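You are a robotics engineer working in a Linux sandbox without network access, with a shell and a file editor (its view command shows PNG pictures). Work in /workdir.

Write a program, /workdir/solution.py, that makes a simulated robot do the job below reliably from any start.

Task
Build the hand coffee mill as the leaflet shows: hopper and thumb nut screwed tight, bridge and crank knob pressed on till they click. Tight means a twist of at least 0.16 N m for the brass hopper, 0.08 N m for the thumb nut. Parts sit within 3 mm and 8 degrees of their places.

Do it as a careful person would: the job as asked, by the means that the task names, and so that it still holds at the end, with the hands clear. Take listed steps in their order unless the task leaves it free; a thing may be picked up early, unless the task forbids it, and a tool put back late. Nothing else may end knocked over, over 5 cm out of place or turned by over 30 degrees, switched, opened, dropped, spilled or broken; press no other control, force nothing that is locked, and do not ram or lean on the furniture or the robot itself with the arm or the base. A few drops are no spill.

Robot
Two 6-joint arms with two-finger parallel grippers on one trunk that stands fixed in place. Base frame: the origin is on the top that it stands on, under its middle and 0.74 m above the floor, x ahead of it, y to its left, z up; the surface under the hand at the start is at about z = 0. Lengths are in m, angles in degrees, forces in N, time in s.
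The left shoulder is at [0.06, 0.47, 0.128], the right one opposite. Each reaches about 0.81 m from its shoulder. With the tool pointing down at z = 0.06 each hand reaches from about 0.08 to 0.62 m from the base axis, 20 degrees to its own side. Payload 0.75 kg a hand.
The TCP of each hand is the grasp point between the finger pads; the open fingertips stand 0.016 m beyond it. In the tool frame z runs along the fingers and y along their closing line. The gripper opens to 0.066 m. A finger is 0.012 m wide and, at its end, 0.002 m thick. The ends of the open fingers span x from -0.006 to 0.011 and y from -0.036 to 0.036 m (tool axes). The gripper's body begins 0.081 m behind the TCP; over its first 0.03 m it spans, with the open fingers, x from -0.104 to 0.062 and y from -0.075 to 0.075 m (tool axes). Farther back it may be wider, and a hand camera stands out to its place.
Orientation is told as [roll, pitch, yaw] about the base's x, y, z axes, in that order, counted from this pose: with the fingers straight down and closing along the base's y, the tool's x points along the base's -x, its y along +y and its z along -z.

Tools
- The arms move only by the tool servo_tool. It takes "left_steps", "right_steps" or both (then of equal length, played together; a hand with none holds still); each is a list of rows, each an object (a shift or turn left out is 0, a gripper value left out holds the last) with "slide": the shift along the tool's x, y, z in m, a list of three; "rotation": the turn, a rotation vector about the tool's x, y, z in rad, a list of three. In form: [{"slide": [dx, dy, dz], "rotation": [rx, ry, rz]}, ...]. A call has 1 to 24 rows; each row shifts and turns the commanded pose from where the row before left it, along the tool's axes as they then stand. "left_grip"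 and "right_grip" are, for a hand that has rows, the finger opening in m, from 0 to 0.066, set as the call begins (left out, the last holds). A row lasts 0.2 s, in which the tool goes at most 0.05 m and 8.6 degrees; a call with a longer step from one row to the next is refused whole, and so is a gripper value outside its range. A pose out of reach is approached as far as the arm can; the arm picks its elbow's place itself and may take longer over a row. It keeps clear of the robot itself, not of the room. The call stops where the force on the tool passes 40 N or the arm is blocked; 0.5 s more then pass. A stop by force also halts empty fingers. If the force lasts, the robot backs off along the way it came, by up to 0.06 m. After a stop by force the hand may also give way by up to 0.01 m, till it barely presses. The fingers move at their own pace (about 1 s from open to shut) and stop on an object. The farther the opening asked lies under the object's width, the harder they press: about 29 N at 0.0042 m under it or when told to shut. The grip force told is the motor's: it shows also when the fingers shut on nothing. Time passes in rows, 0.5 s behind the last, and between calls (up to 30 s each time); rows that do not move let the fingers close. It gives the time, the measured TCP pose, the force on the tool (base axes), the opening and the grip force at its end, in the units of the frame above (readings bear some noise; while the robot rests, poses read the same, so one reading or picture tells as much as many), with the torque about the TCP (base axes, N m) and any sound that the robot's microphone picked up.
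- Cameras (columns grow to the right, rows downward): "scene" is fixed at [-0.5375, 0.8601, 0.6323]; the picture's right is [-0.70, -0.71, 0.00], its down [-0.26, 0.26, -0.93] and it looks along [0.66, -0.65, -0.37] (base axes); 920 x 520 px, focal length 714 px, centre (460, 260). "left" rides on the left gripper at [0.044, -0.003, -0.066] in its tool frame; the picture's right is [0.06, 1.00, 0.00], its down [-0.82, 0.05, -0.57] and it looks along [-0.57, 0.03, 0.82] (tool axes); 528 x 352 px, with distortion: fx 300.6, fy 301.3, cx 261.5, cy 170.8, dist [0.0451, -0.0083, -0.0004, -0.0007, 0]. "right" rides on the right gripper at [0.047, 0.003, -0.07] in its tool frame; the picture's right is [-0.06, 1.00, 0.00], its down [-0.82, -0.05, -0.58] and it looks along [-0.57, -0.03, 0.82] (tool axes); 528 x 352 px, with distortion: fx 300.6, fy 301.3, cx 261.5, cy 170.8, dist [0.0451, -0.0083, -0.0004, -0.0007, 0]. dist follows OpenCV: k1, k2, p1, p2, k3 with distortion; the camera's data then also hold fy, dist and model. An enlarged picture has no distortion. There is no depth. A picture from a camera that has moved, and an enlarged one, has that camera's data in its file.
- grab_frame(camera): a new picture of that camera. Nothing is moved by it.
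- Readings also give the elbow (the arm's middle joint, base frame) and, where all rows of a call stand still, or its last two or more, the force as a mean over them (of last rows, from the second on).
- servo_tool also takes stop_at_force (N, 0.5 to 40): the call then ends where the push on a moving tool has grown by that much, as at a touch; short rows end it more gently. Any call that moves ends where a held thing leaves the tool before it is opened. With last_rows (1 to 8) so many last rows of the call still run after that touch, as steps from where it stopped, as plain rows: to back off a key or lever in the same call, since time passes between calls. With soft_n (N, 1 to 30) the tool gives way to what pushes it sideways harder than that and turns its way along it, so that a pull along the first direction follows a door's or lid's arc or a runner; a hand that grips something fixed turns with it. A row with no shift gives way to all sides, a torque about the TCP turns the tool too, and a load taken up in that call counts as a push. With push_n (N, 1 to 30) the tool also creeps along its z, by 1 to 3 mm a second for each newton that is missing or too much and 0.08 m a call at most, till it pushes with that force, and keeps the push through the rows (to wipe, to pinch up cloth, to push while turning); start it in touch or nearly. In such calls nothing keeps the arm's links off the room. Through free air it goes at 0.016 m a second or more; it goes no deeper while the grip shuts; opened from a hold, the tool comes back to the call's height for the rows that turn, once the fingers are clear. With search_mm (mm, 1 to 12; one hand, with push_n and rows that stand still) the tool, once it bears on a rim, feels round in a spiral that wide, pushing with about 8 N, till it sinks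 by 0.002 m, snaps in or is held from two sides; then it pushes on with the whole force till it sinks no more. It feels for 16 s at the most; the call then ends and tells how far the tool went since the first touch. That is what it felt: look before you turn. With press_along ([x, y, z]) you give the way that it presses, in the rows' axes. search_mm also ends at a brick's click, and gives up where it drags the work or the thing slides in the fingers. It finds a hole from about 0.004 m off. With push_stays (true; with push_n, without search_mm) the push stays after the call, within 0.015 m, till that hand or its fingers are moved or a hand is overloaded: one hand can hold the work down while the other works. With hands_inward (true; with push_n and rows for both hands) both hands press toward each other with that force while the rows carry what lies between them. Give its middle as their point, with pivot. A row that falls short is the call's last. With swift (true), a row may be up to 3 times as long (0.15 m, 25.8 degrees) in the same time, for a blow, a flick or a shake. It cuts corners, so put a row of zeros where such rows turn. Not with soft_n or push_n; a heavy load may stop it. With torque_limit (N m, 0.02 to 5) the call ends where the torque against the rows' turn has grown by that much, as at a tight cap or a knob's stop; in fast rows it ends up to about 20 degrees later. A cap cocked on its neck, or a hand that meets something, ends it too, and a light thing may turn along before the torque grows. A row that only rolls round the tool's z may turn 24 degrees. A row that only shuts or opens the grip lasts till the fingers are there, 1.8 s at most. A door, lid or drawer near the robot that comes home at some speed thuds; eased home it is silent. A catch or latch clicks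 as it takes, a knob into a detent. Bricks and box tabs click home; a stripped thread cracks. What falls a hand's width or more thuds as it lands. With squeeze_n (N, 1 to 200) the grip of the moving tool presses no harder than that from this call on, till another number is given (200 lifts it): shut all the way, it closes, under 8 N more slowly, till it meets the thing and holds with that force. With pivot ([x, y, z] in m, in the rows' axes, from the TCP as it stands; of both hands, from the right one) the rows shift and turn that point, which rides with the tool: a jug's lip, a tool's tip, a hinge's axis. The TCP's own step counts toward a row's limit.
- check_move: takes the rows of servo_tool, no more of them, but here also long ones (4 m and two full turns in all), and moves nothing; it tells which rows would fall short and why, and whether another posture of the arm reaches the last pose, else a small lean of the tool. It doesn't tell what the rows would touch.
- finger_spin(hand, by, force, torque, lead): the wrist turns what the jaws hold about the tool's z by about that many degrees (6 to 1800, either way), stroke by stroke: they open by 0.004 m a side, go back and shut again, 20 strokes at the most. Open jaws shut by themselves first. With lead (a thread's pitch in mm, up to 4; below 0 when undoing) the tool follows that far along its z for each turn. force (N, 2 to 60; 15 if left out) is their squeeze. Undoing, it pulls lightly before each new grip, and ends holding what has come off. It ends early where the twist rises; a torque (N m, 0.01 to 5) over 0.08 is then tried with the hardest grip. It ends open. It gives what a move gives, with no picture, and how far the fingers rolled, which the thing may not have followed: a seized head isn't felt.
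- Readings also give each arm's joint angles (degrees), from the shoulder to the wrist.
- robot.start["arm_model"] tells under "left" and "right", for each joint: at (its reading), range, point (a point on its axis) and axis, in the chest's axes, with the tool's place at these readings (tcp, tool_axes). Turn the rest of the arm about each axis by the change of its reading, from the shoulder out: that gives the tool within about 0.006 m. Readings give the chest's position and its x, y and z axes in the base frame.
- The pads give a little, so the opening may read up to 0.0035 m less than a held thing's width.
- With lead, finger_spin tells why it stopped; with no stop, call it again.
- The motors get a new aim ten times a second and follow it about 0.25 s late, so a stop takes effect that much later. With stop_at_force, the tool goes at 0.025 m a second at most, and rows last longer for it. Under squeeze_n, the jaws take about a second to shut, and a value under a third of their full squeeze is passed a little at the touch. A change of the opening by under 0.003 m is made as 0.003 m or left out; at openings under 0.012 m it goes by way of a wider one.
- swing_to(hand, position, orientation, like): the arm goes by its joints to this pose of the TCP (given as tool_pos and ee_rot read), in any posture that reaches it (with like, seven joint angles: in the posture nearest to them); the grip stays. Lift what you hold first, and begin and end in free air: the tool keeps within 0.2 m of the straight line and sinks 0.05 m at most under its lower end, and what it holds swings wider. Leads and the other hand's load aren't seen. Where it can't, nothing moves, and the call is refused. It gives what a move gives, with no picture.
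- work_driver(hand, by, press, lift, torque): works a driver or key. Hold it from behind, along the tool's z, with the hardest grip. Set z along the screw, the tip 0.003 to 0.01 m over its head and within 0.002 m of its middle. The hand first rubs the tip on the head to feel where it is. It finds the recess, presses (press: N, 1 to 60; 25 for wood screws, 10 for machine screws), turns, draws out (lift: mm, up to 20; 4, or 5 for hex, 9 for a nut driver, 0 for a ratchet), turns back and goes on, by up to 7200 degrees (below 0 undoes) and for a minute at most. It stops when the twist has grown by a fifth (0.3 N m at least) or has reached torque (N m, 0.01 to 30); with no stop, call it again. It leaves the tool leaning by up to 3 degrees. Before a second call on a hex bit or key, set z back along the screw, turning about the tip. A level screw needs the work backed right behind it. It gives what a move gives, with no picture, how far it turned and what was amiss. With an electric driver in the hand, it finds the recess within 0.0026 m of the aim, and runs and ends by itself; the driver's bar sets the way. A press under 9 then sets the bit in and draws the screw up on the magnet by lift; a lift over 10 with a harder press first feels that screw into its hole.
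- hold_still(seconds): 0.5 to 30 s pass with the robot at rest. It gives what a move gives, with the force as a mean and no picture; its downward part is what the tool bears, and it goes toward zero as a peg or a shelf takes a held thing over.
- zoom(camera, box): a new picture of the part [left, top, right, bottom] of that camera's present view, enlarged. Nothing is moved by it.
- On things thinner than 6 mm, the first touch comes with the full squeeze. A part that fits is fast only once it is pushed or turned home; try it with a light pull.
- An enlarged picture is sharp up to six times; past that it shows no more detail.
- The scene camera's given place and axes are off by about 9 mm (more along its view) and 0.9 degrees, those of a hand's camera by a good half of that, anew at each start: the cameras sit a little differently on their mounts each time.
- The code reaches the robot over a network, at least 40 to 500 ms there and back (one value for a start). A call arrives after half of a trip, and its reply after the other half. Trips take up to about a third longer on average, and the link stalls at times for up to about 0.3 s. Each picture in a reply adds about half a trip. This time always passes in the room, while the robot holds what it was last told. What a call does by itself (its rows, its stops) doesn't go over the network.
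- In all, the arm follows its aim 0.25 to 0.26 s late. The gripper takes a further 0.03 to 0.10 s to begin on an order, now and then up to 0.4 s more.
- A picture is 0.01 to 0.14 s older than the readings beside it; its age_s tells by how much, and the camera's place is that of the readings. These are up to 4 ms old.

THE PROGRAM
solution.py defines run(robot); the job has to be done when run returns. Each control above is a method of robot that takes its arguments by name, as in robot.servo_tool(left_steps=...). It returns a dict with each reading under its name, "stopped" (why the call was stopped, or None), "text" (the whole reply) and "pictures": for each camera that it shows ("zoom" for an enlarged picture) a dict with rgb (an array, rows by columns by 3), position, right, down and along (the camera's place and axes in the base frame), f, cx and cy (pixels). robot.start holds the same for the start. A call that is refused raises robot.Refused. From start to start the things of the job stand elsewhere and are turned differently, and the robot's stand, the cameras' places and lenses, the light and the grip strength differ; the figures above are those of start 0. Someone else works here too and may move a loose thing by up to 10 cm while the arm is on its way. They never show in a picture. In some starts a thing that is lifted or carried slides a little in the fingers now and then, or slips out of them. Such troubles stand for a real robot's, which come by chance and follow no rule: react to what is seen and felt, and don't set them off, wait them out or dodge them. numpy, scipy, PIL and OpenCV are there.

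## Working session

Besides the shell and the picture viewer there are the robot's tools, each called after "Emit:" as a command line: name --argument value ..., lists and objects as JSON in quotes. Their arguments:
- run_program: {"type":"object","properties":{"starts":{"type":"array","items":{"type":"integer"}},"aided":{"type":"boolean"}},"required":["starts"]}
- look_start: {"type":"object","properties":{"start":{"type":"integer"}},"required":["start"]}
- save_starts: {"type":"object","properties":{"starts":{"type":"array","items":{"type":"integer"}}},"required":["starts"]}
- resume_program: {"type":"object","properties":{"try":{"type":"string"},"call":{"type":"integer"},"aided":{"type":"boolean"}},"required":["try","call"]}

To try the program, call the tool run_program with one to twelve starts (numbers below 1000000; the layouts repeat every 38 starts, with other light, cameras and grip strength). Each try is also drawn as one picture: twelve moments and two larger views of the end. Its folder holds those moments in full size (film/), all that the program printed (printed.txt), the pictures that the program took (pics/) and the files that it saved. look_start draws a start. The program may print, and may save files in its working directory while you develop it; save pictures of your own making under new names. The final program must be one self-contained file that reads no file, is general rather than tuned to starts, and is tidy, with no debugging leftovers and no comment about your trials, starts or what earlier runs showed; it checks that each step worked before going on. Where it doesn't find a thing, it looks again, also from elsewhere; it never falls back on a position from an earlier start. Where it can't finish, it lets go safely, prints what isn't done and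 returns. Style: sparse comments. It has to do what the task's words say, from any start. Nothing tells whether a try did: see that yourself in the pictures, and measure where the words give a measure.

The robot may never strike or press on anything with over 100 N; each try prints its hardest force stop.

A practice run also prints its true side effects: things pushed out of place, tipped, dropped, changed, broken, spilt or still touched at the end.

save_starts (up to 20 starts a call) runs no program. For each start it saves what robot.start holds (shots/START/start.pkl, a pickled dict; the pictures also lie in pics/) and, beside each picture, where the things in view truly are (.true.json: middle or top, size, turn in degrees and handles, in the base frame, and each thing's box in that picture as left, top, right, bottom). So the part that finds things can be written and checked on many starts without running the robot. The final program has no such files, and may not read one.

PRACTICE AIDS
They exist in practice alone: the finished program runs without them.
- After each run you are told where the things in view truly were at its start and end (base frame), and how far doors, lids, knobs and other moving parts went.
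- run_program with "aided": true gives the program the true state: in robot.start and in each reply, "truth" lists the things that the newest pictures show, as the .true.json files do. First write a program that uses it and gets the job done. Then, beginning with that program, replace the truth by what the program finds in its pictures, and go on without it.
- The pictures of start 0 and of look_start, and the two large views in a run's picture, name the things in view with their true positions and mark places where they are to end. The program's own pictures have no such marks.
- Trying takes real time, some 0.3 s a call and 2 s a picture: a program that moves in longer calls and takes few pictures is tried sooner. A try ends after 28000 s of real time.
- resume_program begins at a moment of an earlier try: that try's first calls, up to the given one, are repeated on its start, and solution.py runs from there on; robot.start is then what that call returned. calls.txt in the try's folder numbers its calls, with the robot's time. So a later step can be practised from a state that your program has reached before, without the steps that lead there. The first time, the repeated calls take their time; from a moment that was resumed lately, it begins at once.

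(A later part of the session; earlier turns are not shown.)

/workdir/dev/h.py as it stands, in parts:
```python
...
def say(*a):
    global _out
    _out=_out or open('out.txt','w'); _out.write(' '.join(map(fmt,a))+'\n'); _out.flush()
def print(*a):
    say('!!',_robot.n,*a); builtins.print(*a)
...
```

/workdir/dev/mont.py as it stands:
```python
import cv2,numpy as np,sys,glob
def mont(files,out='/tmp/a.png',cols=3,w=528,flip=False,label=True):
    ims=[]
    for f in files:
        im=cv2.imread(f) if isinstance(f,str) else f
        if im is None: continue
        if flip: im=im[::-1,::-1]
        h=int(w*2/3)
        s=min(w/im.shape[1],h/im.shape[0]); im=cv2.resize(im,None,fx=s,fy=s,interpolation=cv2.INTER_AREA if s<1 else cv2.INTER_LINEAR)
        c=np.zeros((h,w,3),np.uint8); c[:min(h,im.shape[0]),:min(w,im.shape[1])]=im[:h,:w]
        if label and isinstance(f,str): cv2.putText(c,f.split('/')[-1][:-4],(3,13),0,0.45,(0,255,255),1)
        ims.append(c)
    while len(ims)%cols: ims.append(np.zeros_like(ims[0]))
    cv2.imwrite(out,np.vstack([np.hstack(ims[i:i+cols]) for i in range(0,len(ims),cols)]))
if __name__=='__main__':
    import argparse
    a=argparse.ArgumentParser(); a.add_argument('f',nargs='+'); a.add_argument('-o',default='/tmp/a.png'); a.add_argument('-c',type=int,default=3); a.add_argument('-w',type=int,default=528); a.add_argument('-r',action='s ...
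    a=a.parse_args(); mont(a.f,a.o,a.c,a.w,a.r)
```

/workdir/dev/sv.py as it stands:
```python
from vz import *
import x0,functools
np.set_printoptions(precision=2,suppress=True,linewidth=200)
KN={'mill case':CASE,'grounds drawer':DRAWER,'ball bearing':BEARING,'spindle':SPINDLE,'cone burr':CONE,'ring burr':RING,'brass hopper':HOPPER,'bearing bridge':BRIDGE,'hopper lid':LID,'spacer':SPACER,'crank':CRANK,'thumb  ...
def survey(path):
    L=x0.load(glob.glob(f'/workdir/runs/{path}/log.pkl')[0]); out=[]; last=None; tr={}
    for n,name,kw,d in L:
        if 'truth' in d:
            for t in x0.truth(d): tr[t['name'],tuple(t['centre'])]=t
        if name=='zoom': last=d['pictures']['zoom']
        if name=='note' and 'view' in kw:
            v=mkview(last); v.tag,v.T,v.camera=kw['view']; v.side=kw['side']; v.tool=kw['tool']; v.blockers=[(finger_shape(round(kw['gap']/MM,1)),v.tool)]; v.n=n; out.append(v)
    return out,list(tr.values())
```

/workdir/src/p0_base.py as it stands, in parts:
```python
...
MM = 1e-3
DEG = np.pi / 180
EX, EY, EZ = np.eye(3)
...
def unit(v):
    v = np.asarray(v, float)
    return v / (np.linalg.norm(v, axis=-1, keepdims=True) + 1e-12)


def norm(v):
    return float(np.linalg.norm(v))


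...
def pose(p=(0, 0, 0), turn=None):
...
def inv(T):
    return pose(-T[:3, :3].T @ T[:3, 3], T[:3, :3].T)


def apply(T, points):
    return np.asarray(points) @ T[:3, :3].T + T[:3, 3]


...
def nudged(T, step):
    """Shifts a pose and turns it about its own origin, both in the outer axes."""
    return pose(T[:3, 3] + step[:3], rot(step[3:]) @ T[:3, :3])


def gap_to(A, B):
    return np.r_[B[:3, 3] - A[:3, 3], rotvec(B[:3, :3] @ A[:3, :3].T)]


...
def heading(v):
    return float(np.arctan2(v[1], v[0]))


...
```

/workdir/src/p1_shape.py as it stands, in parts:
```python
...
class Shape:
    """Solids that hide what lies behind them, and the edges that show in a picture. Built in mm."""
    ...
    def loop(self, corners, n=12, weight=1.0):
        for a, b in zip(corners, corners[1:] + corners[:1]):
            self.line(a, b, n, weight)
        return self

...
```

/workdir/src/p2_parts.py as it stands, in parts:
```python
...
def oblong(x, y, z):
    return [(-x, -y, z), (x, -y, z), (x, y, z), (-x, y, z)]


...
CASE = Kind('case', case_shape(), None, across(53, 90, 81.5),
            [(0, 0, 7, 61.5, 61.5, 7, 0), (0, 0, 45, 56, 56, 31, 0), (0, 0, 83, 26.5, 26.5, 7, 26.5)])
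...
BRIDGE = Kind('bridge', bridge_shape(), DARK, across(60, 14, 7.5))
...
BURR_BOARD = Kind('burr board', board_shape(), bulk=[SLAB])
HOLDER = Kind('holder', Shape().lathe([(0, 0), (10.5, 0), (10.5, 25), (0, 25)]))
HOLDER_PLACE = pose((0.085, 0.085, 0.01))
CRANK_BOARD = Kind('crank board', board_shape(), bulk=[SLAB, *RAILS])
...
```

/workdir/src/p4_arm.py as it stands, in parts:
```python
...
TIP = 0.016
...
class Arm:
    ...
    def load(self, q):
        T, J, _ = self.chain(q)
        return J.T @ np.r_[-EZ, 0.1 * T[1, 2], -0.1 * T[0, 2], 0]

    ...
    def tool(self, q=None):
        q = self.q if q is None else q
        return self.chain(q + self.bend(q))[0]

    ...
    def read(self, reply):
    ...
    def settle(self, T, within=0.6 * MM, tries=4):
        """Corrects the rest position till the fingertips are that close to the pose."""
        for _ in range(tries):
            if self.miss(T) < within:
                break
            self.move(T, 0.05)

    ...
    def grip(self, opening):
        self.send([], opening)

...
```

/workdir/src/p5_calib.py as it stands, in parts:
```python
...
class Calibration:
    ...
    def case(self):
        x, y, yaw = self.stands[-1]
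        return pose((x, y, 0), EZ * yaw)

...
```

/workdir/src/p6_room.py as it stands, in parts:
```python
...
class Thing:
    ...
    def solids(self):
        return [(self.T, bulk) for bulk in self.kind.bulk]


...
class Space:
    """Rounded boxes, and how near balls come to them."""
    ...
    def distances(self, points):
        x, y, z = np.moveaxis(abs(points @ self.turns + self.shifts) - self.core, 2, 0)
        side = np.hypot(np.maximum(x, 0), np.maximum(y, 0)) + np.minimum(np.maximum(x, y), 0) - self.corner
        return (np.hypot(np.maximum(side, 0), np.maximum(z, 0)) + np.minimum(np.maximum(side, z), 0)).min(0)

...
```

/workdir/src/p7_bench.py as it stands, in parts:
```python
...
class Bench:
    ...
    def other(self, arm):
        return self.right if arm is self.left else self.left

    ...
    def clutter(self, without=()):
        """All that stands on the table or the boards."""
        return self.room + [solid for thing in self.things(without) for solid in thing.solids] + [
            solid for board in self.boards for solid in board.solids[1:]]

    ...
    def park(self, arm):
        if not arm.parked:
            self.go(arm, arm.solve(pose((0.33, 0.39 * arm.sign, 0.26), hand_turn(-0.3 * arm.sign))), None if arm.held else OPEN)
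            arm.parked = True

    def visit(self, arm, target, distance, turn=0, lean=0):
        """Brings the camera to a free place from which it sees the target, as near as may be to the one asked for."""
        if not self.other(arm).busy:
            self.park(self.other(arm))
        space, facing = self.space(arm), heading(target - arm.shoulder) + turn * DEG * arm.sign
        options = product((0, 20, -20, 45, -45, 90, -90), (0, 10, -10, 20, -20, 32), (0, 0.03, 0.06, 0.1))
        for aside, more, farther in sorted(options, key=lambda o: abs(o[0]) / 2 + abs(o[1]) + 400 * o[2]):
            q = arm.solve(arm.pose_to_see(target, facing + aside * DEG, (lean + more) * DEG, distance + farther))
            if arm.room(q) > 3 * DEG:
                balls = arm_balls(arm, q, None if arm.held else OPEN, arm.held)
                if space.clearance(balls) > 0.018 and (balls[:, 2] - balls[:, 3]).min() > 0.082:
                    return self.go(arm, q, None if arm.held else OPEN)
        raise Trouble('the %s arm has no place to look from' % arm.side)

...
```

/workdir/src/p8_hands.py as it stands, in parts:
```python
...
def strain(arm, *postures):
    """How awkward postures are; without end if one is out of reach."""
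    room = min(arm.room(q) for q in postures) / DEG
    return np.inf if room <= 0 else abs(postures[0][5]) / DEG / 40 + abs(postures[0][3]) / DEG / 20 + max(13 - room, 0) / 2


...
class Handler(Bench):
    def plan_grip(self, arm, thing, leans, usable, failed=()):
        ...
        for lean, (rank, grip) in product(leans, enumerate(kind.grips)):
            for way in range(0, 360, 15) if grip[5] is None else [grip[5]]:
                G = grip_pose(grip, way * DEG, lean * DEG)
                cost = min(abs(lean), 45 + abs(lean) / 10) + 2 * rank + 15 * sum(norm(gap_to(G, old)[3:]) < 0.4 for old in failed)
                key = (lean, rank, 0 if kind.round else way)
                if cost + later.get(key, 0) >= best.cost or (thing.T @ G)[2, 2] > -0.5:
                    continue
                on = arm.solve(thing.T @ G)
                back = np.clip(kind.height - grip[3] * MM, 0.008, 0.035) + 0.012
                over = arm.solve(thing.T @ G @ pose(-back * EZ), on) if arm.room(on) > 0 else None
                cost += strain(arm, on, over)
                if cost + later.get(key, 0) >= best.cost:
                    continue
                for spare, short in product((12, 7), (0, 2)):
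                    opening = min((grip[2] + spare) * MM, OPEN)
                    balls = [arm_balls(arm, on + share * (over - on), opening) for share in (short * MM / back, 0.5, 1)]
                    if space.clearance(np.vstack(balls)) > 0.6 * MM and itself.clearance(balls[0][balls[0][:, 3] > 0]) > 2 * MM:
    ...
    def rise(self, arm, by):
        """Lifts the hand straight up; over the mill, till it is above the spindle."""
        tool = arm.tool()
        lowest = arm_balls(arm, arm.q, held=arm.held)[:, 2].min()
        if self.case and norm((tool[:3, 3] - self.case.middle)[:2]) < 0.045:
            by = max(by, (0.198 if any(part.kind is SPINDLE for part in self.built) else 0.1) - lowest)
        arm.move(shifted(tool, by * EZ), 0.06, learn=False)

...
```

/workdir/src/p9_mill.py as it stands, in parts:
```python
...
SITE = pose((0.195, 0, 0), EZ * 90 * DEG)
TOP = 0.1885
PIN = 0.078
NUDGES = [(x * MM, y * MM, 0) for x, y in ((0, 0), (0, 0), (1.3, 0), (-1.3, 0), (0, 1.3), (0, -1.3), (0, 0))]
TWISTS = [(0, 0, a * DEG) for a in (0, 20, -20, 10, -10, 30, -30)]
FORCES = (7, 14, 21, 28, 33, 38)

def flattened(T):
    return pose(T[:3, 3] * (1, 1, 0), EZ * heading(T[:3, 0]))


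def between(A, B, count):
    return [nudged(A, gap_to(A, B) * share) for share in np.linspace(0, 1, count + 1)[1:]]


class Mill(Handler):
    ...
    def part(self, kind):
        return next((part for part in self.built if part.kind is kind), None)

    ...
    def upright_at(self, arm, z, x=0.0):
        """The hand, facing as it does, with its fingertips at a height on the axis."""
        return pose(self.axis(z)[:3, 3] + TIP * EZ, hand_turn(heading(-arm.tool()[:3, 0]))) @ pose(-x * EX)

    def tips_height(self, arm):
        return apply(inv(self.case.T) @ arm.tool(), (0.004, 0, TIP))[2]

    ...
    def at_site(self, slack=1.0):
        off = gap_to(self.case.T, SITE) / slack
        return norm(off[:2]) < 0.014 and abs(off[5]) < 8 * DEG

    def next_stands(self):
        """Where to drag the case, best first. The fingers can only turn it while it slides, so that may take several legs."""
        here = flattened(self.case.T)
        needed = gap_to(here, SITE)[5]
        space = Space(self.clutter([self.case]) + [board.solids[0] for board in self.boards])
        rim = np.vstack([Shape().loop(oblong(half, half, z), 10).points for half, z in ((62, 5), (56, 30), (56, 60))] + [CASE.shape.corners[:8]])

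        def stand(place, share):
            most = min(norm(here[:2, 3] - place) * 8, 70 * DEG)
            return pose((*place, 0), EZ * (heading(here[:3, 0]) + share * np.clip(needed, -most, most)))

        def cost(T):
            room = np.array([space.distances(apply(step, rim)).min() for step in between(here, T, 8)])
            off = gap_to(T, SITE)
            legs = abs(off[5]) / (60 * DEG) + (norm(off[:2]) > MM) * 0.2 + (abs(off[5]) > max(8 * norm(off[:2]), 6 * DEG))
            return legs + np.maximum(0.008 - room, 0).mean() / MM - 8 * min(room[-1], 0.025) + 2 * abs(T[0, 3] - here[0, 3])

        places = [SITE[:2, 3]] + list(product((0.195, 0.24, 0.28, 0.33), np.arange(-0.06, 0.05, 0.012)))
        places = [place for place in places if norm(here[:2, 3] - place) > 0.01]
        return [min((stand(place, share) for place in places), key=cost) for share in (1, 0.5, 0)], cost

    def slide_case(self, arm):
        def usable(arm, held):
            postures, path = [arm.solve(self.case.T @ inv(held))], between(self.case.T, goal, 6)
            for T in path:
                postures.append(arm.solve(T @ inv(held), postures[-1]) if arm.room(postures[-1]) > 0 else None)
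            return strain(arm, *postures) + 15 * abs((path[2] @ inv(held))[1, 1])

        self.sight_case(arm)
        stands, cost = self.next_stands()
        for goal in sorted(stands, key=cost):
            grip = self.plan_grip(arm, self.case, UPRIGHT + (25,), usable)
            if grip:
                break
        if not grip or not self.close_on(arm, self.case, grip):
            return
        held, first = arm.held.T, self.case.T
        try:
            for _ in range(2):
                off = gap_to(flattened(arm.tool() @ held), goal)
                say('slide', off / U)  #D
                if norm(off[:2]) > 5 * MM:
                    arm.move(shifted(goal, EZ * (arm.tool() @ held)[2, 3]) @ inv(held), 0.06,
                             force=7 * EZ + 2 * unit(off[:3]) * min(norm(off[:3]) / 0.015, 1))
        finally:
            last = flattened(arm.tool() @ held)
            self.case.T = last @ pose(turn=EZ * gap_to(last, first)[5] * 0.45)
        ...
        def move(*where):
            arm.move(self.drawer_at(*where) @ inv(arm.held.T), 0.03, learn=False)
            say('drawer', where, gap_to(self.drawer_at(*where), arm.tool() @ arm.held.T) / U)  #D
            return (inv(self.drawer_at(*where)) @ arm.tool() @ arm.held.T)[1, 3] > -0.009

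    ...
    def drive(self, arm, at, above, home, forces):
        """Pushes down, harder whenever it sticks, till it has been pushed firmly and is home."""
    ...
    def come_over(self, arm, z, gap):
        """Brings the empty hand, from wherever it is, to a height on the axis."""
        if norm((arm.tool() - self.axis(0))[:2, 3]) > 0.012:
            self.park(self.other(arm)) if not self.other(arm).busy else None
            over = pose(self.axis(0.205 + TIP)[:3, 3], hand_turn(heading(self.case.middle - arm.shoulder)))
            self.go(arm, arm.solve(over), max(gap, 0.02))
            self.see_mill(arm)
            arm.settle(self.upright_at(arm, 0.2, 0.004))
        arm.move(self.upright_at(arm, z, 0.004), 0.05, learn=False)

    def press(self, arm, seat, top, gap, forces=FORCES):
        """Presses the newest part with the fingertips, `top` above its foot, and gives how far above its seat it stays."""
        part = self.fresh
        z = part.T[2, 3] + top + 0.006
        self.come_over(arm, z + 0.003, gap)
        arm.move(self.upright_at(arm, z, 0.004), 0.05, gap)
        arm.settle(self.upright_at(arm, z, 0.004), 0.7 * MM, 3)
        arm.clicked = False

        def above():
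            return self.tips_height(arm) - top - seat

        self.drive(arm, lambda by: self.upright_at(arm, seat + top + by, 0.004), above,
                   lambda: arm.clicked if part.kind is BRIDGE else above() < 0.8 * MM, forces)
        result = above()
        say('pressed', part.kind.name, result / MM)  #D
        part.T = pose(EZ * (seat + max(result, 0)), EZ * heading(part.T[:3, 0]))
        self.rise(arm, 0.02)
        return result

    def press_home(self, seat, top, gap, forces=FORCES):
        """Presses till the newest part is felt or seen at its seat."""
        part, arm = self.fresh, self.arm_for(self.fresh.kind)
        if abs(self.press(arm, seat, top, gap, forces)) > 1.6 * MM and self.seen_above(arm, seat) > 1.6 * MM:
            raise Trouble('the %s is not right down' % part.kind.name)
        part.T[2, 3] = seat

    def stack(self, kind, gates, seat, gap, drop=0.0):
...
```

```bash
cd /workdir; awk '/===== 5/,/===== 6/' runs/041_start2/out.txt | cut -c1-150 | tail -32; echo; awk '/===== 5/,/===== 6/' runs/041_start14/out.txt | cut -c1-150 | tail -18; cat dev/h.py; sed -n 1,12p tab.py
```

```text
===== 5 the spindle call 284 t 393
 see#286 spindle 0.89  
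examined spindle 0.89 (spindle [447.7 345.0 71.9] 0.42)
grip spindle 0.39 (0.00 0.020 [17.1 13.2 95.5 2.0 71.8 1.8])
 see#288 spindle 0.85 156 [-1.4 0.3 0.4 0.1 -0.0 0.0]
at grip [-0.51 0.21 -0.32]
gap 6.8
 held#298 spindle 0.83 87 [0.08 -0.22 -0.28 -0.21 -0.20 -0.00]
 see#300 mill 0.74 351 [-0.16 -0.20 -0.16 -0.09 -0.01 -0.15]
 held#301 spindle 0.83 89 [0.24 0.32 -0.96 0.17 -0.23 -0.00]
over 0.084 [-1.1 -0.5 2.0 -0.1 0.2 -0.1]
gate 0.084 0 -4.0
down 0.078 1.95
push 7 20.4 4.8 
push 14 15.8 11.2 
push 14 14.9 17.3 
push 21 1.66 13.1 
push 21 -0.49 17.4 
push 21 -0.47 22.5 
push 7 7.2 13.7 
push 14 6.9 15.4 
push 21 6.8 25.0 
!! 326 Trouble: the left arm stopped in row 4 (left hand): the force on the tool passed its limit at 40 N (the readings are from after the stop).
push 7 0.73 8.2 
push 7 0.45 10.3 
push 14 0.187 17.5 
push 21 0.012 23.6 
pressed spindle 0.012
TRUE case [197.0 -4.0] y93 t0 z0..90 | drawer [17.0 2.0] y93 t0 z14..54 | bearing [0.00 0.00] y144 t0 z76..84 | spindle [1.00 0.00] y-162 t1 z59..188
===== 6 the cone burr call 339 t 497

over 0.084 [-0.9 -0.2 3.2 -0.1 0.2 -0.0]
gate 0.084 0 -1.80
down 0.078 2.85
push 7 20.5 5.6 
push 14 16.4 15.8 
push 14 13.6 9.4 
push 14 11.5 13.6 
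push 14 11.1 17.2 
push 21 1.13 20.7 
push 21 -2.54 18.0 
push 21 -5.1 17.4 
push 21 -5.1 22.7 
push 7 0.72 11.7 
push 14 0.60 18.1 
push 21 0.44 23.5 
pressed spindle 0.44
TRUE case [202.0 0.0] y85 t0 z0..90 | drawer [17.0 -2.0] y85 t0 z14..54 | bearing [0.00 0.00] y-174 t0 z76..84 | spindle [1.0 -2.0] y-151 t1 z59..189
===== 6 the cone burr call 272 t 400
import pickle,glob,time,traceback,builtins
U=np.r_[[MM]*3,[DEG]*3]
_out=None; _robot=None
def fmt(a):
    if isinstance(a,(float,np.floating)): return f'{a:.3f}' if abs(a)<0.25 and a else f'{a:.2f}' if abs(a)<3 else f'{a:.1f}'
    if isinstance(a,np.ndarray): return '['+' '.join(f'{x:.1f}' if abs(a).max()>1.3 else f'{x:.2f}' for x in a.ravel())+']' if a.size else '[]'
    if isinstance(a,tuple): return '('+' '.join(map(fmt,a))+')'
    return str(a)
def say(*a):
    global _out
    _out=_out or open('out.txt','w'); _out.write(' '.join(map(fmt,a))+'\n'); _out.flush()
def print(*a):
    say('!!',_robot.n,*a); builtins.print(*a)
def note(name,view,fit,was=None,tag='see'):
    _robot.note(view=(name,fit.T,view.camera),q=view.q,side=view.arm.side,gap=view.arm.gap,tool=view.tool,tag=tag,was=was,score=fit.score,held=view.arm.held and (view.arm.held.kind.name,view.arm.held.T))
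    say(f' {tag}#{_robot.n}',name,round(fit.score,2),fit.count or '',gap_to(was,fit.T)/U if was is not None else '')
KINDS_BY={k.name:k for k in list(globals().values()) if isinstance(k,Kind)}
class Pk(pickle.Pickler):
    def persistent_id(s,o):
        if isinstance(o,Kind): return ('kind',o.name)
        if isinstance(o,Log): return ('robot',)
        if isinstance(o,type) and globals().get(o.__name__) is o and o.__module__==__name__: return ('class',o.__name__)
def restore(robot,path):
    class Up(pickle.Unpickler):
        def persistent_load(s,p): return KINDS_BY[p[1]] if p[0]=='kind' else robot if p[0]=='robot' else globals()[p[1]]
    b,n=Up(open(path,'rb')).load(); robot.n=n
    return b
def tell():
    if 'truth' not in _robot.start: return
    seen=[t for t in truth(_robot.r.grab_frame(camera='scene'))]; _robot.n+=1
    c=[t for t in seen if t['name']=='mill case']
    if c: say('TRUE',' | '.join(f"{t['name'].split()[-1]} {fmt(np.round((np.array(t['centre'])-(c[0]['centre'] if t is not c[0] else 0))[:2]*1000))} y{t['yaw']:.0f} t{t['tilt']} z{t['foot_top_z'][0]*1000:.0f}..{t['foot_top_z'][1]*1000:.0f}" for t in seen if norm((np.array(t['centre'])-c[0]['centre'])[:2])<0.1))
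def run(robot):
    global _robot
    _robot=robot=Log(robot); t0=time.time()
    mill=restore(robot,f'/workdir/runs/{RESUME[0]}/ck_{RESUME[1]}.pkl') if RESUME else Mill(robot)
    troubles=(Trouble,robot.Refused); steps=mill.steps()
    for number,(name,step) in enumerate(steps):
        if RESUME and number<RESUME[1]: continue
        if number>LAST: break
        Pk(open(f'ck_{number}.pkl','wb')).dump((mill,robot.n)); say('=====',number,name,'call',robot.n,'t',round(time.time()-t0))
        try: ok=mill.attempt(step,troubles)
        except Exception: say(traceback.format_exc()); raise
        if number>1: tell()
        if not ok:
            print('Not done from',name); mill.attempt(mill.clear_hands,troubles); return
    print('The mill is built.' if LAST>15 else 'stopped as asked',robot.n,round(time.time()-t0))
import json,collections,sys
rows=collections.defaultdict(list)
for s in range(38):
    d=json.load(open(f'shots/{s}/pics/000_scene.true.json'))
    seen={}
    for c in ['scene','left','right']:
        for t in json.load(open(f'shots/{s}/pics/000_{c}.true.json'))['things']:
            seen[(t['name'],tuple(t['centre']))]=t
    for t in seen.values():
        rows[t['name']].append((s,t))
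for n,l in rows.items():
    if len(sys.argv)>1 and n not in sys.argv[1:]: continue
```

```bash
cd /workdir; python3 - <<'E'
import re
p='src/p9_mill.py'; s=open(p).read()
old=s[s.index("    def next_stands(self):"):s.index("    def slide_case(self, arm):")]
new='''    def next_stands(self):
        """Where to drag the case, best first. The fingers only turn it while it slides along x, so that may take several legs."""
        here = flattened(self.case.T)
        needed = gap_to(here, SITE)[5]
        space = Space(self.clutter([self.case]) + [board.solids[0] for board in self.boards])
        rim = np.vstack([Shape().loop(oblong(half, half, z), 10).points for half, z in ((62, 5), (56, 30), (56, 60))] + [CASE.shape.corners[:8]])

        def turn_within(dx):
            return min(8 * abs(dx), 70 * DEG)

        def stand(place, share):
            most = turn_within(place[0] - here[0, 3])
            return pose((*place, 0), EZ * (heading(here[:3, 0]) + share * np.clip(needed, -most, most)))

        def cost(T):
            room = np.array([space.distances(apply(step, rim)).min() for step in between(here, T, 8)])
            off = gap_to(T, SITE)
            rest = abs(off[5]) - turn_within(off[0])
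            legs = (norm(off[:2]) > MM) + (rest > 5 * DEG) * 2 + max(rest, 0) / (100 * DEG)
            tight = np.maximum(0.003 - room, 0).mean() / MM - 20 * min(room[4:].min(), 0.012)
            return legs + tight + 3 * abs(T[1, 3] - here[1, 3]) + 2 * abs(off[1]) + abs(T[0, 3] - here[0, 3])

        places = product((0.195, 0.24, 0.29, 0.335), np.arange(-0.06, 0.05, 0.012))
        places = [place for place in places if abs(place[0] - here[0, 3]) > 0.035] + [SITE[:2, 3]] * (norm(gap_to(here, SITE)[:2]) > 0.01)
        return sorted((min((stand(place, share) for place in places), key=cost) for share in (1, 0.5, 0)), key=cost)

'''
s=s.replace(old,new)
s=s.replace('''        stands, cost = self.next_stands()
        for goal in sorted(stands, key=cost):
''','''        for goal in self.next_stands():
''')
s=s.replace('''            return strain(arm, *postures) + 15 * abs((path[2] @ inv(held))[1, 1])
''','''            travel = unit(gap_to(self.case.T, goal)[:3])
            return strain(arm, *postures) + 15 * abs((path[2] @ inv(held))[:3, 0] @ travel)
''')
s=s.replace('''            self.park(self.other(arm)) if not self.other(arm).busy else None
''','''            self.make_way(arm)
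''')
open(p,'w').write(s)
p='src/p7_bench.py'; s=open(p).read()
s=s.replace('''    def visit(self, arm, target''','''    def make_way(self, arm):
        if not self.other(arm).busy:
            self.park(self.other(arm))

    def visit(self, arm, target''')
s=s.replace('''        if not self.other(arm).busy:
            self.park(self.other(arm))
        space, facing''','''        self.make_way(arm)
        space, facing''')
open(p,'w').write(s)
p='src/p8_hands.py'; s=open(p).read()
s=s.replace("back = np.clip(kind.height - grip[3] * MM, 0.008, 0.035) + 0.012","back = max(kind.height - grip[3] * MM, 0.008) + 0.012")
open(p,'w').write(s)
E
sed -n 1,30p dev/vz.py; python3 - <<'E'
import json
d=json.load(open('/workdir/shots/7/pics/000_scene.true.json'))
for t in d['things']: print({k:v for k,v in t.items() if k!='box'})
E
```

```text
import sys,glob,os
from x0 import load,rgb,Log,Kin,qof,truth,rot_of,rpy_of
from mont import mont
for _f in sorted(glob.glob('/workdir/src/p*.py')): exec(compile(open(_f).read(),_f,'exec'))
np.set_printoptions(precision=2,suppress=True,linewidth=200)
say=lambda *a,**k:None
def mkview(p):
    q=dict(p); q['rgb']=rgb(p); return View(q)
def draw(view,items,blockers=(),s=1,gain=1.0):
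    im=view.rgb[:,:,::-1].astype(np.float32)
    im=np.ascontiguousarray((255*(im/255)**(1/gain)).astype(np.uint8))
    im=cv2.resize(im,None,fx=s,fy=s,interpolation=cv2.INTER_CUBIC)
    cols=[(0,255,0),(255,0,255),(0,255,255),(255,255,0),(0,0,255)]
    for k,(sh,T) in enumerate(items):
        _,px,n,_,_=outline(view,sh,T,blockers)
        for p in px: cv2.circle(im,tuple(np.round(((p+0.5)*s-0.5)*8).astype(int)),8 if s>1 else 6,cols[k%5],-1,cv2.LINE_AA,3)
    return im
def fit_dims(build,dims,data,free=None,spreads=(4,3,2,2,1.5,1.2,1.2),prior_mm=1.0,verbose=True,sig={}):
    """data: list of [view,T,blockers]; joint fit of dims and poses"""
    free=list(dims) if free is None else free; d0=dict(dims); dims=dict(dims)
    for sp in spreads:
        sh=build(dims); shs=[build({**dims,k:dims[k]+0.01}) for k in free]
        S=np.diag([1/sig.get(k,prior_mm)**2 for k in free]); g=S@np.array([d0[k]-dims[k] for k in free]); keep=[]
        for item in data:
            v,T,bl=item
            pts,px,n,w,idx=outline(v,sh,T,bl)
            if len(pts)<10: keep.append(None); continue
            miss,cl=nearest_edges(v,px,n,sp); J=pixel_rates(v,pts,n,T[:3,3]); eye=inv(T)[:3,3]
            D=np.array([((v.pixels(apply(T,s.edges(eye)[0][idx]))-px)*n).sum(1)/0.01 for s in shs]).T
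            w=w*cl/(1+(miss/(0.7*sp))**2)**2
{'name': 'mill case', 'centre': [0.416, -0.017, 0.045], 'size': [0.124, 0.124, 0.09], 'yaw': 96.0, 'tilt': 0, 'foot_top_z': [0.0, 0.09]}
{'name': 'grounds drawer', 'centre': [0.213, 0.367, 0.028], 'size': [0.056, 0.109, 0.04], 'yaw': 161.0, 'tilt': 11, 'foot_top_z': [0.0, 0.056]}
{'name': 'ball bearing', 'centre': [0.133, 0.129, 0.004], 'size': [0.022, 0.021, 0.008], 'yaw': 12.0, 'tilt': 0, 'foot_top_z': [0.0, 0.008]}
{'name': 'ball bearing', 'centre': [0.175, 0.146, 0.004], 'size': [0.022, 0.021, 0.008], 'yaw': 98.0, 'tilt': 0, 'foot_top_z': [0.0, 0.008]}
{'name': 'spindle', 'centre': [0.445, 0.345, 0.074], 'size': [0.014, 0.014, 0.129], 'yaw': -90.0, 'tilt': 0, 'foot_top_z': [0.01, 0.139]}
{'name': 'cone burr', 'centre': [0.32, 0.132, 0.019], 'size': [0.028, 0.027, 0.02], 'yaw': 44.0, 'tilt': 0, 'foot_top_z': [0.009, 0.029]}
{'name': 'ring burr', 'centre': [0.451, 0.164, 0.022], 'size': [0.046, 0.046, 0.026], 'yaw': -170.0, 'tilt': 0, 'foot_top_z': [0.009, 0.035]}
{'name': 'hopper lid', 'centre': [0.122, -0.221, 0.006], 'size': [0.06, 0.06, 0.011], 'yaw': -88.0, 'tilt': 0, 'foot_top_z': [0.0, 0.011]}
{'name': 'spacer', 'centre': [0.245, -0.394, 0.013], 'size': [0.018, 0.017, 0.008], 'yaw': -112.0, 'tilt': 0, 'foot_top_z': [0.009, 0.017]}
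{'name': 'crank', 'centre': [0.401, -0.234, 0.026], 'size': [0.095, 0.021, 0.026], 'yaw': 74.0, 'tilt': 5, 'foot_top_z': [0.009, 0.044]}
{'name': 'brass hopper', 'centre': [0.51, 0.396, 0.036], 'size': [0.06, 0.06, 0.062], 'yaw': 59.0, 'tilt': 10, 'foot_top_z': [-0.001, 0.073]}
{'name': 'bearing bridge', 'centre': [0.298, -0.276, 0.016], 'size': [0.06, 0.06, 0.014], 'yaw': 140.0, 'tilt': 0, 'foot_top_z': [0.009, 0.023]}
{'name': 'thumb nut', 'centre': [0.387, -0.332, 0.017], 'size': [0.024, 0.024, 0.015], 'yaw': 18.0, 'tilt': 0, 'foot_top_z': [0.009, 0.024]}
{'name': 'crank knob', 'centre': [0.321, -0.424, 0.025], 'size': [0.028, 0.028, 0.032], 'yaw': -140.0, 'tilt': 0, 'foot_top_z': [0.009, 0.041]}
{'name': 'crank board', 'centre': [0.366, -0.295, 0.008], 'size': [0.26, 0.28, 0.016], 'yaw': -89.0, 'tilt': 0, 'foot_top_z': [0.0, 0.016]}
{'name': 'burr board', 'centre': [0.36, 0.26, 0.017], 'size': [0.26, 0.28, 0.034], 'yaw': -90.0, 'tilt': 0, 'foot_top_z': [0.0, 0.035]}
```

```bash
cd /workdir/dev; cat > lay.py <<'E'
from sv import *
import json,pickle
U=np.r_[[MM]*3,[DEG]*3]
class Fake:
    def __init__(s,n): s.start=pickle.load(open(f'/workdir/shots/{n}/start.pkl','rb'))
def truths(n):
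    seen={}
    for c in ['scene','left','right']:
        for t in json.load(open(f'/workdir/shots/{n}/pics/000_{c}.true.json'))['things']: seen[(t['name'],tuple(t['centre']))]=t
    return list(seen.values())
def layout(n):
    m=Mill(Fake(n)); m.unseen={}
    for t in truths(n):
        c=np.array(t['centre'])
        if t['name']=='mill case': m.case=Thing(CASE,pose(c*(1,1,0),EZ*t['yaw']*DEG))
        elif 'board' in t['name']:
            b=Thing(BURR_BOARD if 'burr' in t['name'] else CRANK_BOARD,pose(c*(1,1,0),EZ*(t['yaw']+90)*DEG)); m.boards.append(b)
            if b.kind is BURR_BOARD: m.fixed.append(Thing(HOLDER,b.T@HOLDER_PLACE))
        elif t['name'] in KN:
            k=KN[t['name']]; m.loose.append(Thing(k,pose(c,EZ*t['yaw']*DEG)@pose(-k.middle)))
    return m
E
cat > t7.py <<'E'
from lay import *
import time
rng=np.random.default_rng(0)
for n in range(38):
    m=layout(n); out=[]; t0=time.time()
    s0=f'{n:2d} {m.case.T[:2,3]/MM} {gap_to(m.case.T,SITE)[5]/DEG:5.0f} nb{len(m.boards)}'
    space=Space(m.clutter([m.case])+[b.solids[0] for b in m.boards]); rim=np.vstack([Shape().loop(oblong(h,h,z),10).points for h,z in ((62,5),(56,30))])
    for k in range(12):
        if m.at_site(): break
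        g=m.next_stands()[0]; d=gap_to(m.case.T,g)
        room=min(space.distances(apply(s,rim)).min() for s in between(m.case.T,g,8))
        out.append(f'({g[0,3]/MM:.0f},{g[1,3]/MM:.0f},{d[5]/DEG:.0f}|{room/MM:.0f})')
        m.case.T=nudged(g,np.r_[rng.normal(0,3*MM,2),0,0,0,-np.clip(d[5],-4.5*DEG,4.5*DEG)])
    print(s0,' '.join(out))
E
python3 t7.py
```

```text
 0 [451. -39.]    90 nb2 (335,-36,53|35) (195,-0,41|42)
 1 [367.  -9.]    71 nb2 (195,-0,70|68)
 2 [337. -27.]  -104 nb2 (195,-0,-65|49) (240,-0,-19|45) (290,-0,-24|53) (195,0,-10|60)
 3 [350. -29.]  -171 nb2 (195,-0,-70|33) (335,-0,-66|35) (195,-0,-44|38)
 4 [320. -18.]    86 nb2 (195,-0,57|51) (240,-0,21|51) (195,0,17|63)
 5 [315.  17.]   -98 nb2 (195,-0,-55|37) (290,-0,-45|36) (195,0,-7|50)
 6 [384.  -1.]   172 nb2 (195,-0,70|39) (335,-0,64|44) (195,0,47|43)
 7 [416. -17.]    -6 nb2 (195,-0,-6|56)
 8 [440.  -1.]   -90 nb2 (335,-0,-48|27) (195,0,-46|6)
 9 [331.  -3.]   132 nb2 (195,-0,62|50) (290,-0,43|47) (195,0,35|43)
10 [374. -44.]    93 nb2 (195,-0,70|40) (240,-0,20|44) (195,0,12|48)
11 [420. -25.]   157 nb2 (195,-0,70|42) (335,-0,64|41) (195,-0,32|48)
12 [316. -14.]   -30 nb2 (195,-0,-30|50)
13 [302. -18.]    95 nb2 (195,-0,49|42) (290,-0,43|47) (195,0,12|44)
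14 [332.  -9.]    47 nb2 (195,-0,47|37)
15 [279. -40.]   -34 nb2 (195,-0,-34|15)
16 [413.   1.]   170 nb2 (195,-0,70|28) (335,-0,62|48) (195,0,47|28)
17 [434. -60.]   158 nb1 (195,-0,70|51) (335,-0,64|32) (195,-0,33|43)
18 [362. -11.]  -102 nb2 (195,-0,-70|38) (240,-0,-20|41) (195,0,-20|47)
19 [441. -68.]    91 nb2 (335,-60,49|24) (195,-0,47|31)
20 [401. -13.]  -130 nb2 (195,-0,-70|25) (290,-0,-43|21) (195,-0,-26|40)
21 [424. -13.]    14 nb2 (195,-0,14|29)
22 [350.  -6.]  -124 nb2 (195,-0,-70|52) (290,-0,-42|61) (195,0,-21|73)
23 [425. -18.]  -174 nb2 (195,-0,-70|52) (335,-0,-65|47) (195,0,-48|46)
24 [423.  15.]   139 nb2 (195,-0,70|34) (290,-0,42|46) (195,0,36|44)
25 [336. -12.]   -28 nb2 (195,-0,-28|44)
26 [385. -58.]    13 nb2 (195,-0,13|37)
27 [338.   8.]   -68 nb2 (195,0,-66|48)
28 [338.  -1.]   -73 nb2 (195,-0,-66|47) (240,-0,-12|62) (195,0,-4|64)
29 [334. -15.]   152 nb2 (195,-0,64|10) (335,-12,32|16) (195,-0,65|6)
30 [375.   3.]    -6 nb2 (195,0,-6|45)
31 [333. -35.]  -102 nb2 (195,-0,-63|45) (240,-0,-20|34) (290,-0,-22|45) (195,-0,-10|53)
32 [352. -16.]   -74 nb2 (195,-0,-70|32) (240,-0,-9|39) (195,-0,-4|44)
33 [299. -36.]  -175 nb2 (195,-0,-48|52) (335,-0,-64|42) (195,-0,-63|42) (240,-0,-15|52) (195,-0,-4|58)
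34 [292. -40.]    32 nb1 (195,-0,32|17)
35 [368.  -8.]    87 nb2 (195,-0,70|30) (240,-0,18|61) (195,0,8|63)
36 [389. -41.]  -106 nb2 (195,-0,-70|11) (290,-0,-41|11) (195,0,-4|21)
37 [412. -33.]   -23 nb2 (195,-0,-23|56)
```

```bash
cd /workdir; python3 - <<'E'
p='src/p9_mill.py'; s=open(p).read()
s=s.replace("rest = abs(off[5]) - turn_within(off[0])","rest = abs(off[5]) - 0.8 * turn_within(off[0])")
s=s.replace('''        held, first = arm.held.T, self.case.T
''','''        held, first = arm.held.T, self.case.T
        goal = goal @ pose(turn=EZ * np.clip(gap_to(first, goal)[5] / 4, -3 * DEG, 3 * DEG))
''')
s=s.replace("FORCES = (7, 14, 21, 28, 33, 38)","FORCES = (7, 14, 21, 28, 33)\nROCKS = (0 * EX, EX, EY, -EX, -EY)")
old=s[s.index("    def press(self, arm, seat"):s.index("    def press_home(self")]
new='''    def press(self, arm, seat, top, gap, forces=FORCES):
        """Presses the newest part with the fingertips, `top` above its foot, and gives how far above its seat it stays."""
        def above():
            return self.tips_height(arm) - top - seat

        def home():
            return arm.clicked if part.kind is BRIDGE else above() < 0.8 * MM

        def at(by):
            return self.upright_at(arm, seat + top + by, 0.004) @ pose(TIPS, rock * 0.6 * MM / gap) @ pose(-TIPS)

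        part, arm.clicked = self.fresh, False
        self.come_over(arm, part.T[2, 3] + top + 0.009, gap)
        for rock in ROCKS[:len(forces)]:
            clear = at(part.T[2, 3] - seat + 0.006)
            arm.move(clear, 0.05, gap)
            arm.settle(clear, 0.7 * MM, 3)
            self.drive(arm, at, above, home, forces)
            result = above()
            say('pressed', part.kind.name, result / MM)  #D
            part.T = pose(EZ * (seat + max(result, 0)), EZ * heading(part.T[:3, 0]))
            if home():
                break
        self.rise(arm, 0.02)
        return result

'''
s=s.replace(old,new)
s=s.replace("arm.tool(), (0.004, 0, TIP))[2]","arm.tool(), TIPS)[2]")
s=s.replace("PIN = 0.078\n","PIN = 0.078\nTIPS = np.array([0.004, 0, TIP])\n")
open(p,'w').write(s)
E
cd dev; python3 t7.py | awk '{print NF}' | sort | uniq -c; python3 notes.py 041_start14 -n 602 604 614 621 670 -s 0.8; cp /tmp/a.png /tmp/b.png;  python3 notes.py 041_start2 -k crank -s 0.6 -c 4; awk '/===== 13/,/===== 14/' ../runs/041_start14/out.txt | cut -c1-150 | head -16; grep -n crank ../runs/041_start2/out.txt | cut -c1-150 | head -50
```

```text
      1 10
     12 6
      3 7
     22 8
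5
124
===== 13 the crank call 600 t 1081
 see#602 crank 0.80  
examined crank 0.80 (crank [332.5 -197.0 15.5] 22.5)
grip crank inf False
grip crank 11.3 (0.00 0.020 [33.4 8.1 117.4 22.3 38.8 -71.4])
 see#604 crank 0.41 123 [-9.6 2.7 1.0 -5.4 3.9 -0.0]
at grip [-2.9 -3.0 -4.5]
gap 6.7
 held#614 crank 0.64 74 [1.1 -6.0 1.4 -15.2 -2.3 1.1]
 see#621 crank 0.87  
examined crank 0.87 (crank [88.2 -169.5 14.2] 1.40)
grip crank 11.8 (8.0 0.022 [93.8 2.5 122.9 -9.9 56.7 118.7])
 see#623 crank 0.75 133 [-0.89 0.52 0.93 -0.14 0.07 -0.49]
at grip [-0.17 -0.97 0.77]
gap 10.8
 held#631 crank 0.70 152 [0.56 -0.41 0.08 -0.33 -0.84 0.20]
72: see#99 crank 0.130  
75: see#99 crank knob 0.150  
80: see#101 crank 0.210  
83: see#101 crank knob 0.56  
86:try crank 0.80 [328.5 -336.6 18.4]
87: see#103 crank 0.83  
90: see#103 crank knob 0.110  
92:examined crank 0.83 (crank [326.1 -337.4 24.3] 1.62)
96: see#105 crank knob 0.26  
99:try crank knob 0.96 [418.2 -146.7 15.4]
100: see#107 crank knob 0.79  
102:examined crank knob 0.79 (crank knob [417.0 -147.6 16.9] 0.116)
420:===== 13 the crank call 665 t 1173
421: see#667 crank 0.81  
422:examined crank 0.81 (crank [324.6 -340.1 10.3] 177.4)
423:grip crank inf False
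424:grip crank 146.2 (135.0 0.022 [57.2 19.9 112.8 -32.9 83.7 -37.9])
425: see#669 crank 0.67 63 [1.3 2.7 -0.4 -2.4 0.5 1.9]
428: held#677 crank 0.85 45 [-0.0 -0.7 -1.3 -0.8 0.4 1.6]
429: see#686 crank 0.52  
430: see#688 crank 0.37  
431: see#691 crank 0.180  
432: see#694 crank 0.31  
433:examined crank 0.52 (crank [96.8 -158.2 45.0] 174.8)
434:grip crank inf False
435:grip crank 153.3 (135.0 0.020 [110.7 11.2 117.6 -30.6 85.1 135.1])
436: see#696 crank 0.160 114 [2.0 -1.1 0.0 0.2 -1.0 -0.2]
437: see#699 crank 0.50  
438: see#701 crank 0.36  
439: see#704 crank 0.54  
440: see#707 crank 0.43  
441:examined crank 0.54 (crank [90.6 -123.2 39.1] 88.1)
442:grip crank inf False
443:grip crank 160.4 (135.0 0.020 [114.3 2.4 134.2 -65.7 48.3 122.4])
444: see#710 crank 0.160 104 [8.1 -5.2 6.6 -2.2 -0.7 -1.6]
445: see#713 crank 0.100  
446:examined crank 0.103 (crank [102.7 -152.6 39.5] 52.4)
447:try crank 0.68 [139.8 -195.5 16.3]
448: see#721 crank 0.71  
449:examined crank 0.71 (crank [133.2 -191.3 10.1] 87.6)
450:grip crank inf False
451:grip crank 142.8 (90.0 0.020 [65.3 -3.6 131.1 3.6 54.7 14.0])
452: see#723 crank 0.33 145 [0.2 1.1 -1.7 0.6 1.5 0.8]
453: see#725 crank 0.71  
454:examined crank 0.71 (crank [137.8 -188.0 5.1] 174.4)
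455:grip crank inf False
456:grip crank 147.5 (135.0 0.022 [36.8 -1.8 139.9 49.5 58.3 48.9])
457: see#727 crank 0.44 67 [11.6 4.2 -0.7 1.6 -2.0 5.3]
460: held#735 crank 0.59 58 [-3.7 3.5 2.9 -15.3 -19.2 -2.6]
461: see#743 crank 0.73  
```

View /tmp/b.png

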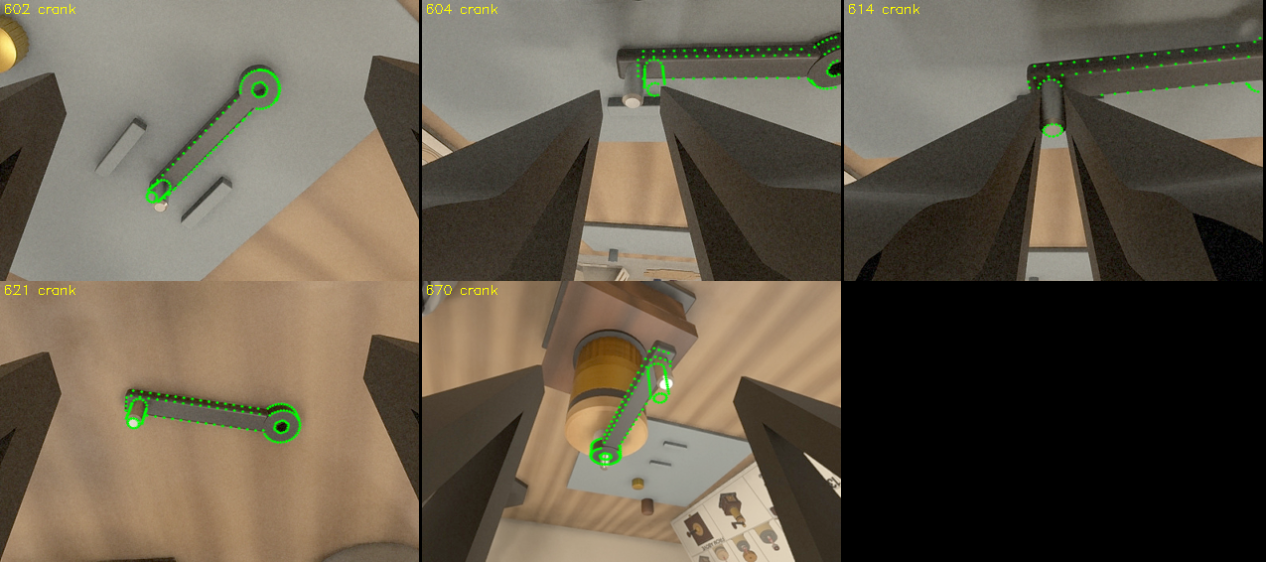

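```bash
cd /workdir/dev; python3 notes.py 041_start2 -n 103 667 669 677 721 725 -s 0.8 -c 3
```

```text
9
```

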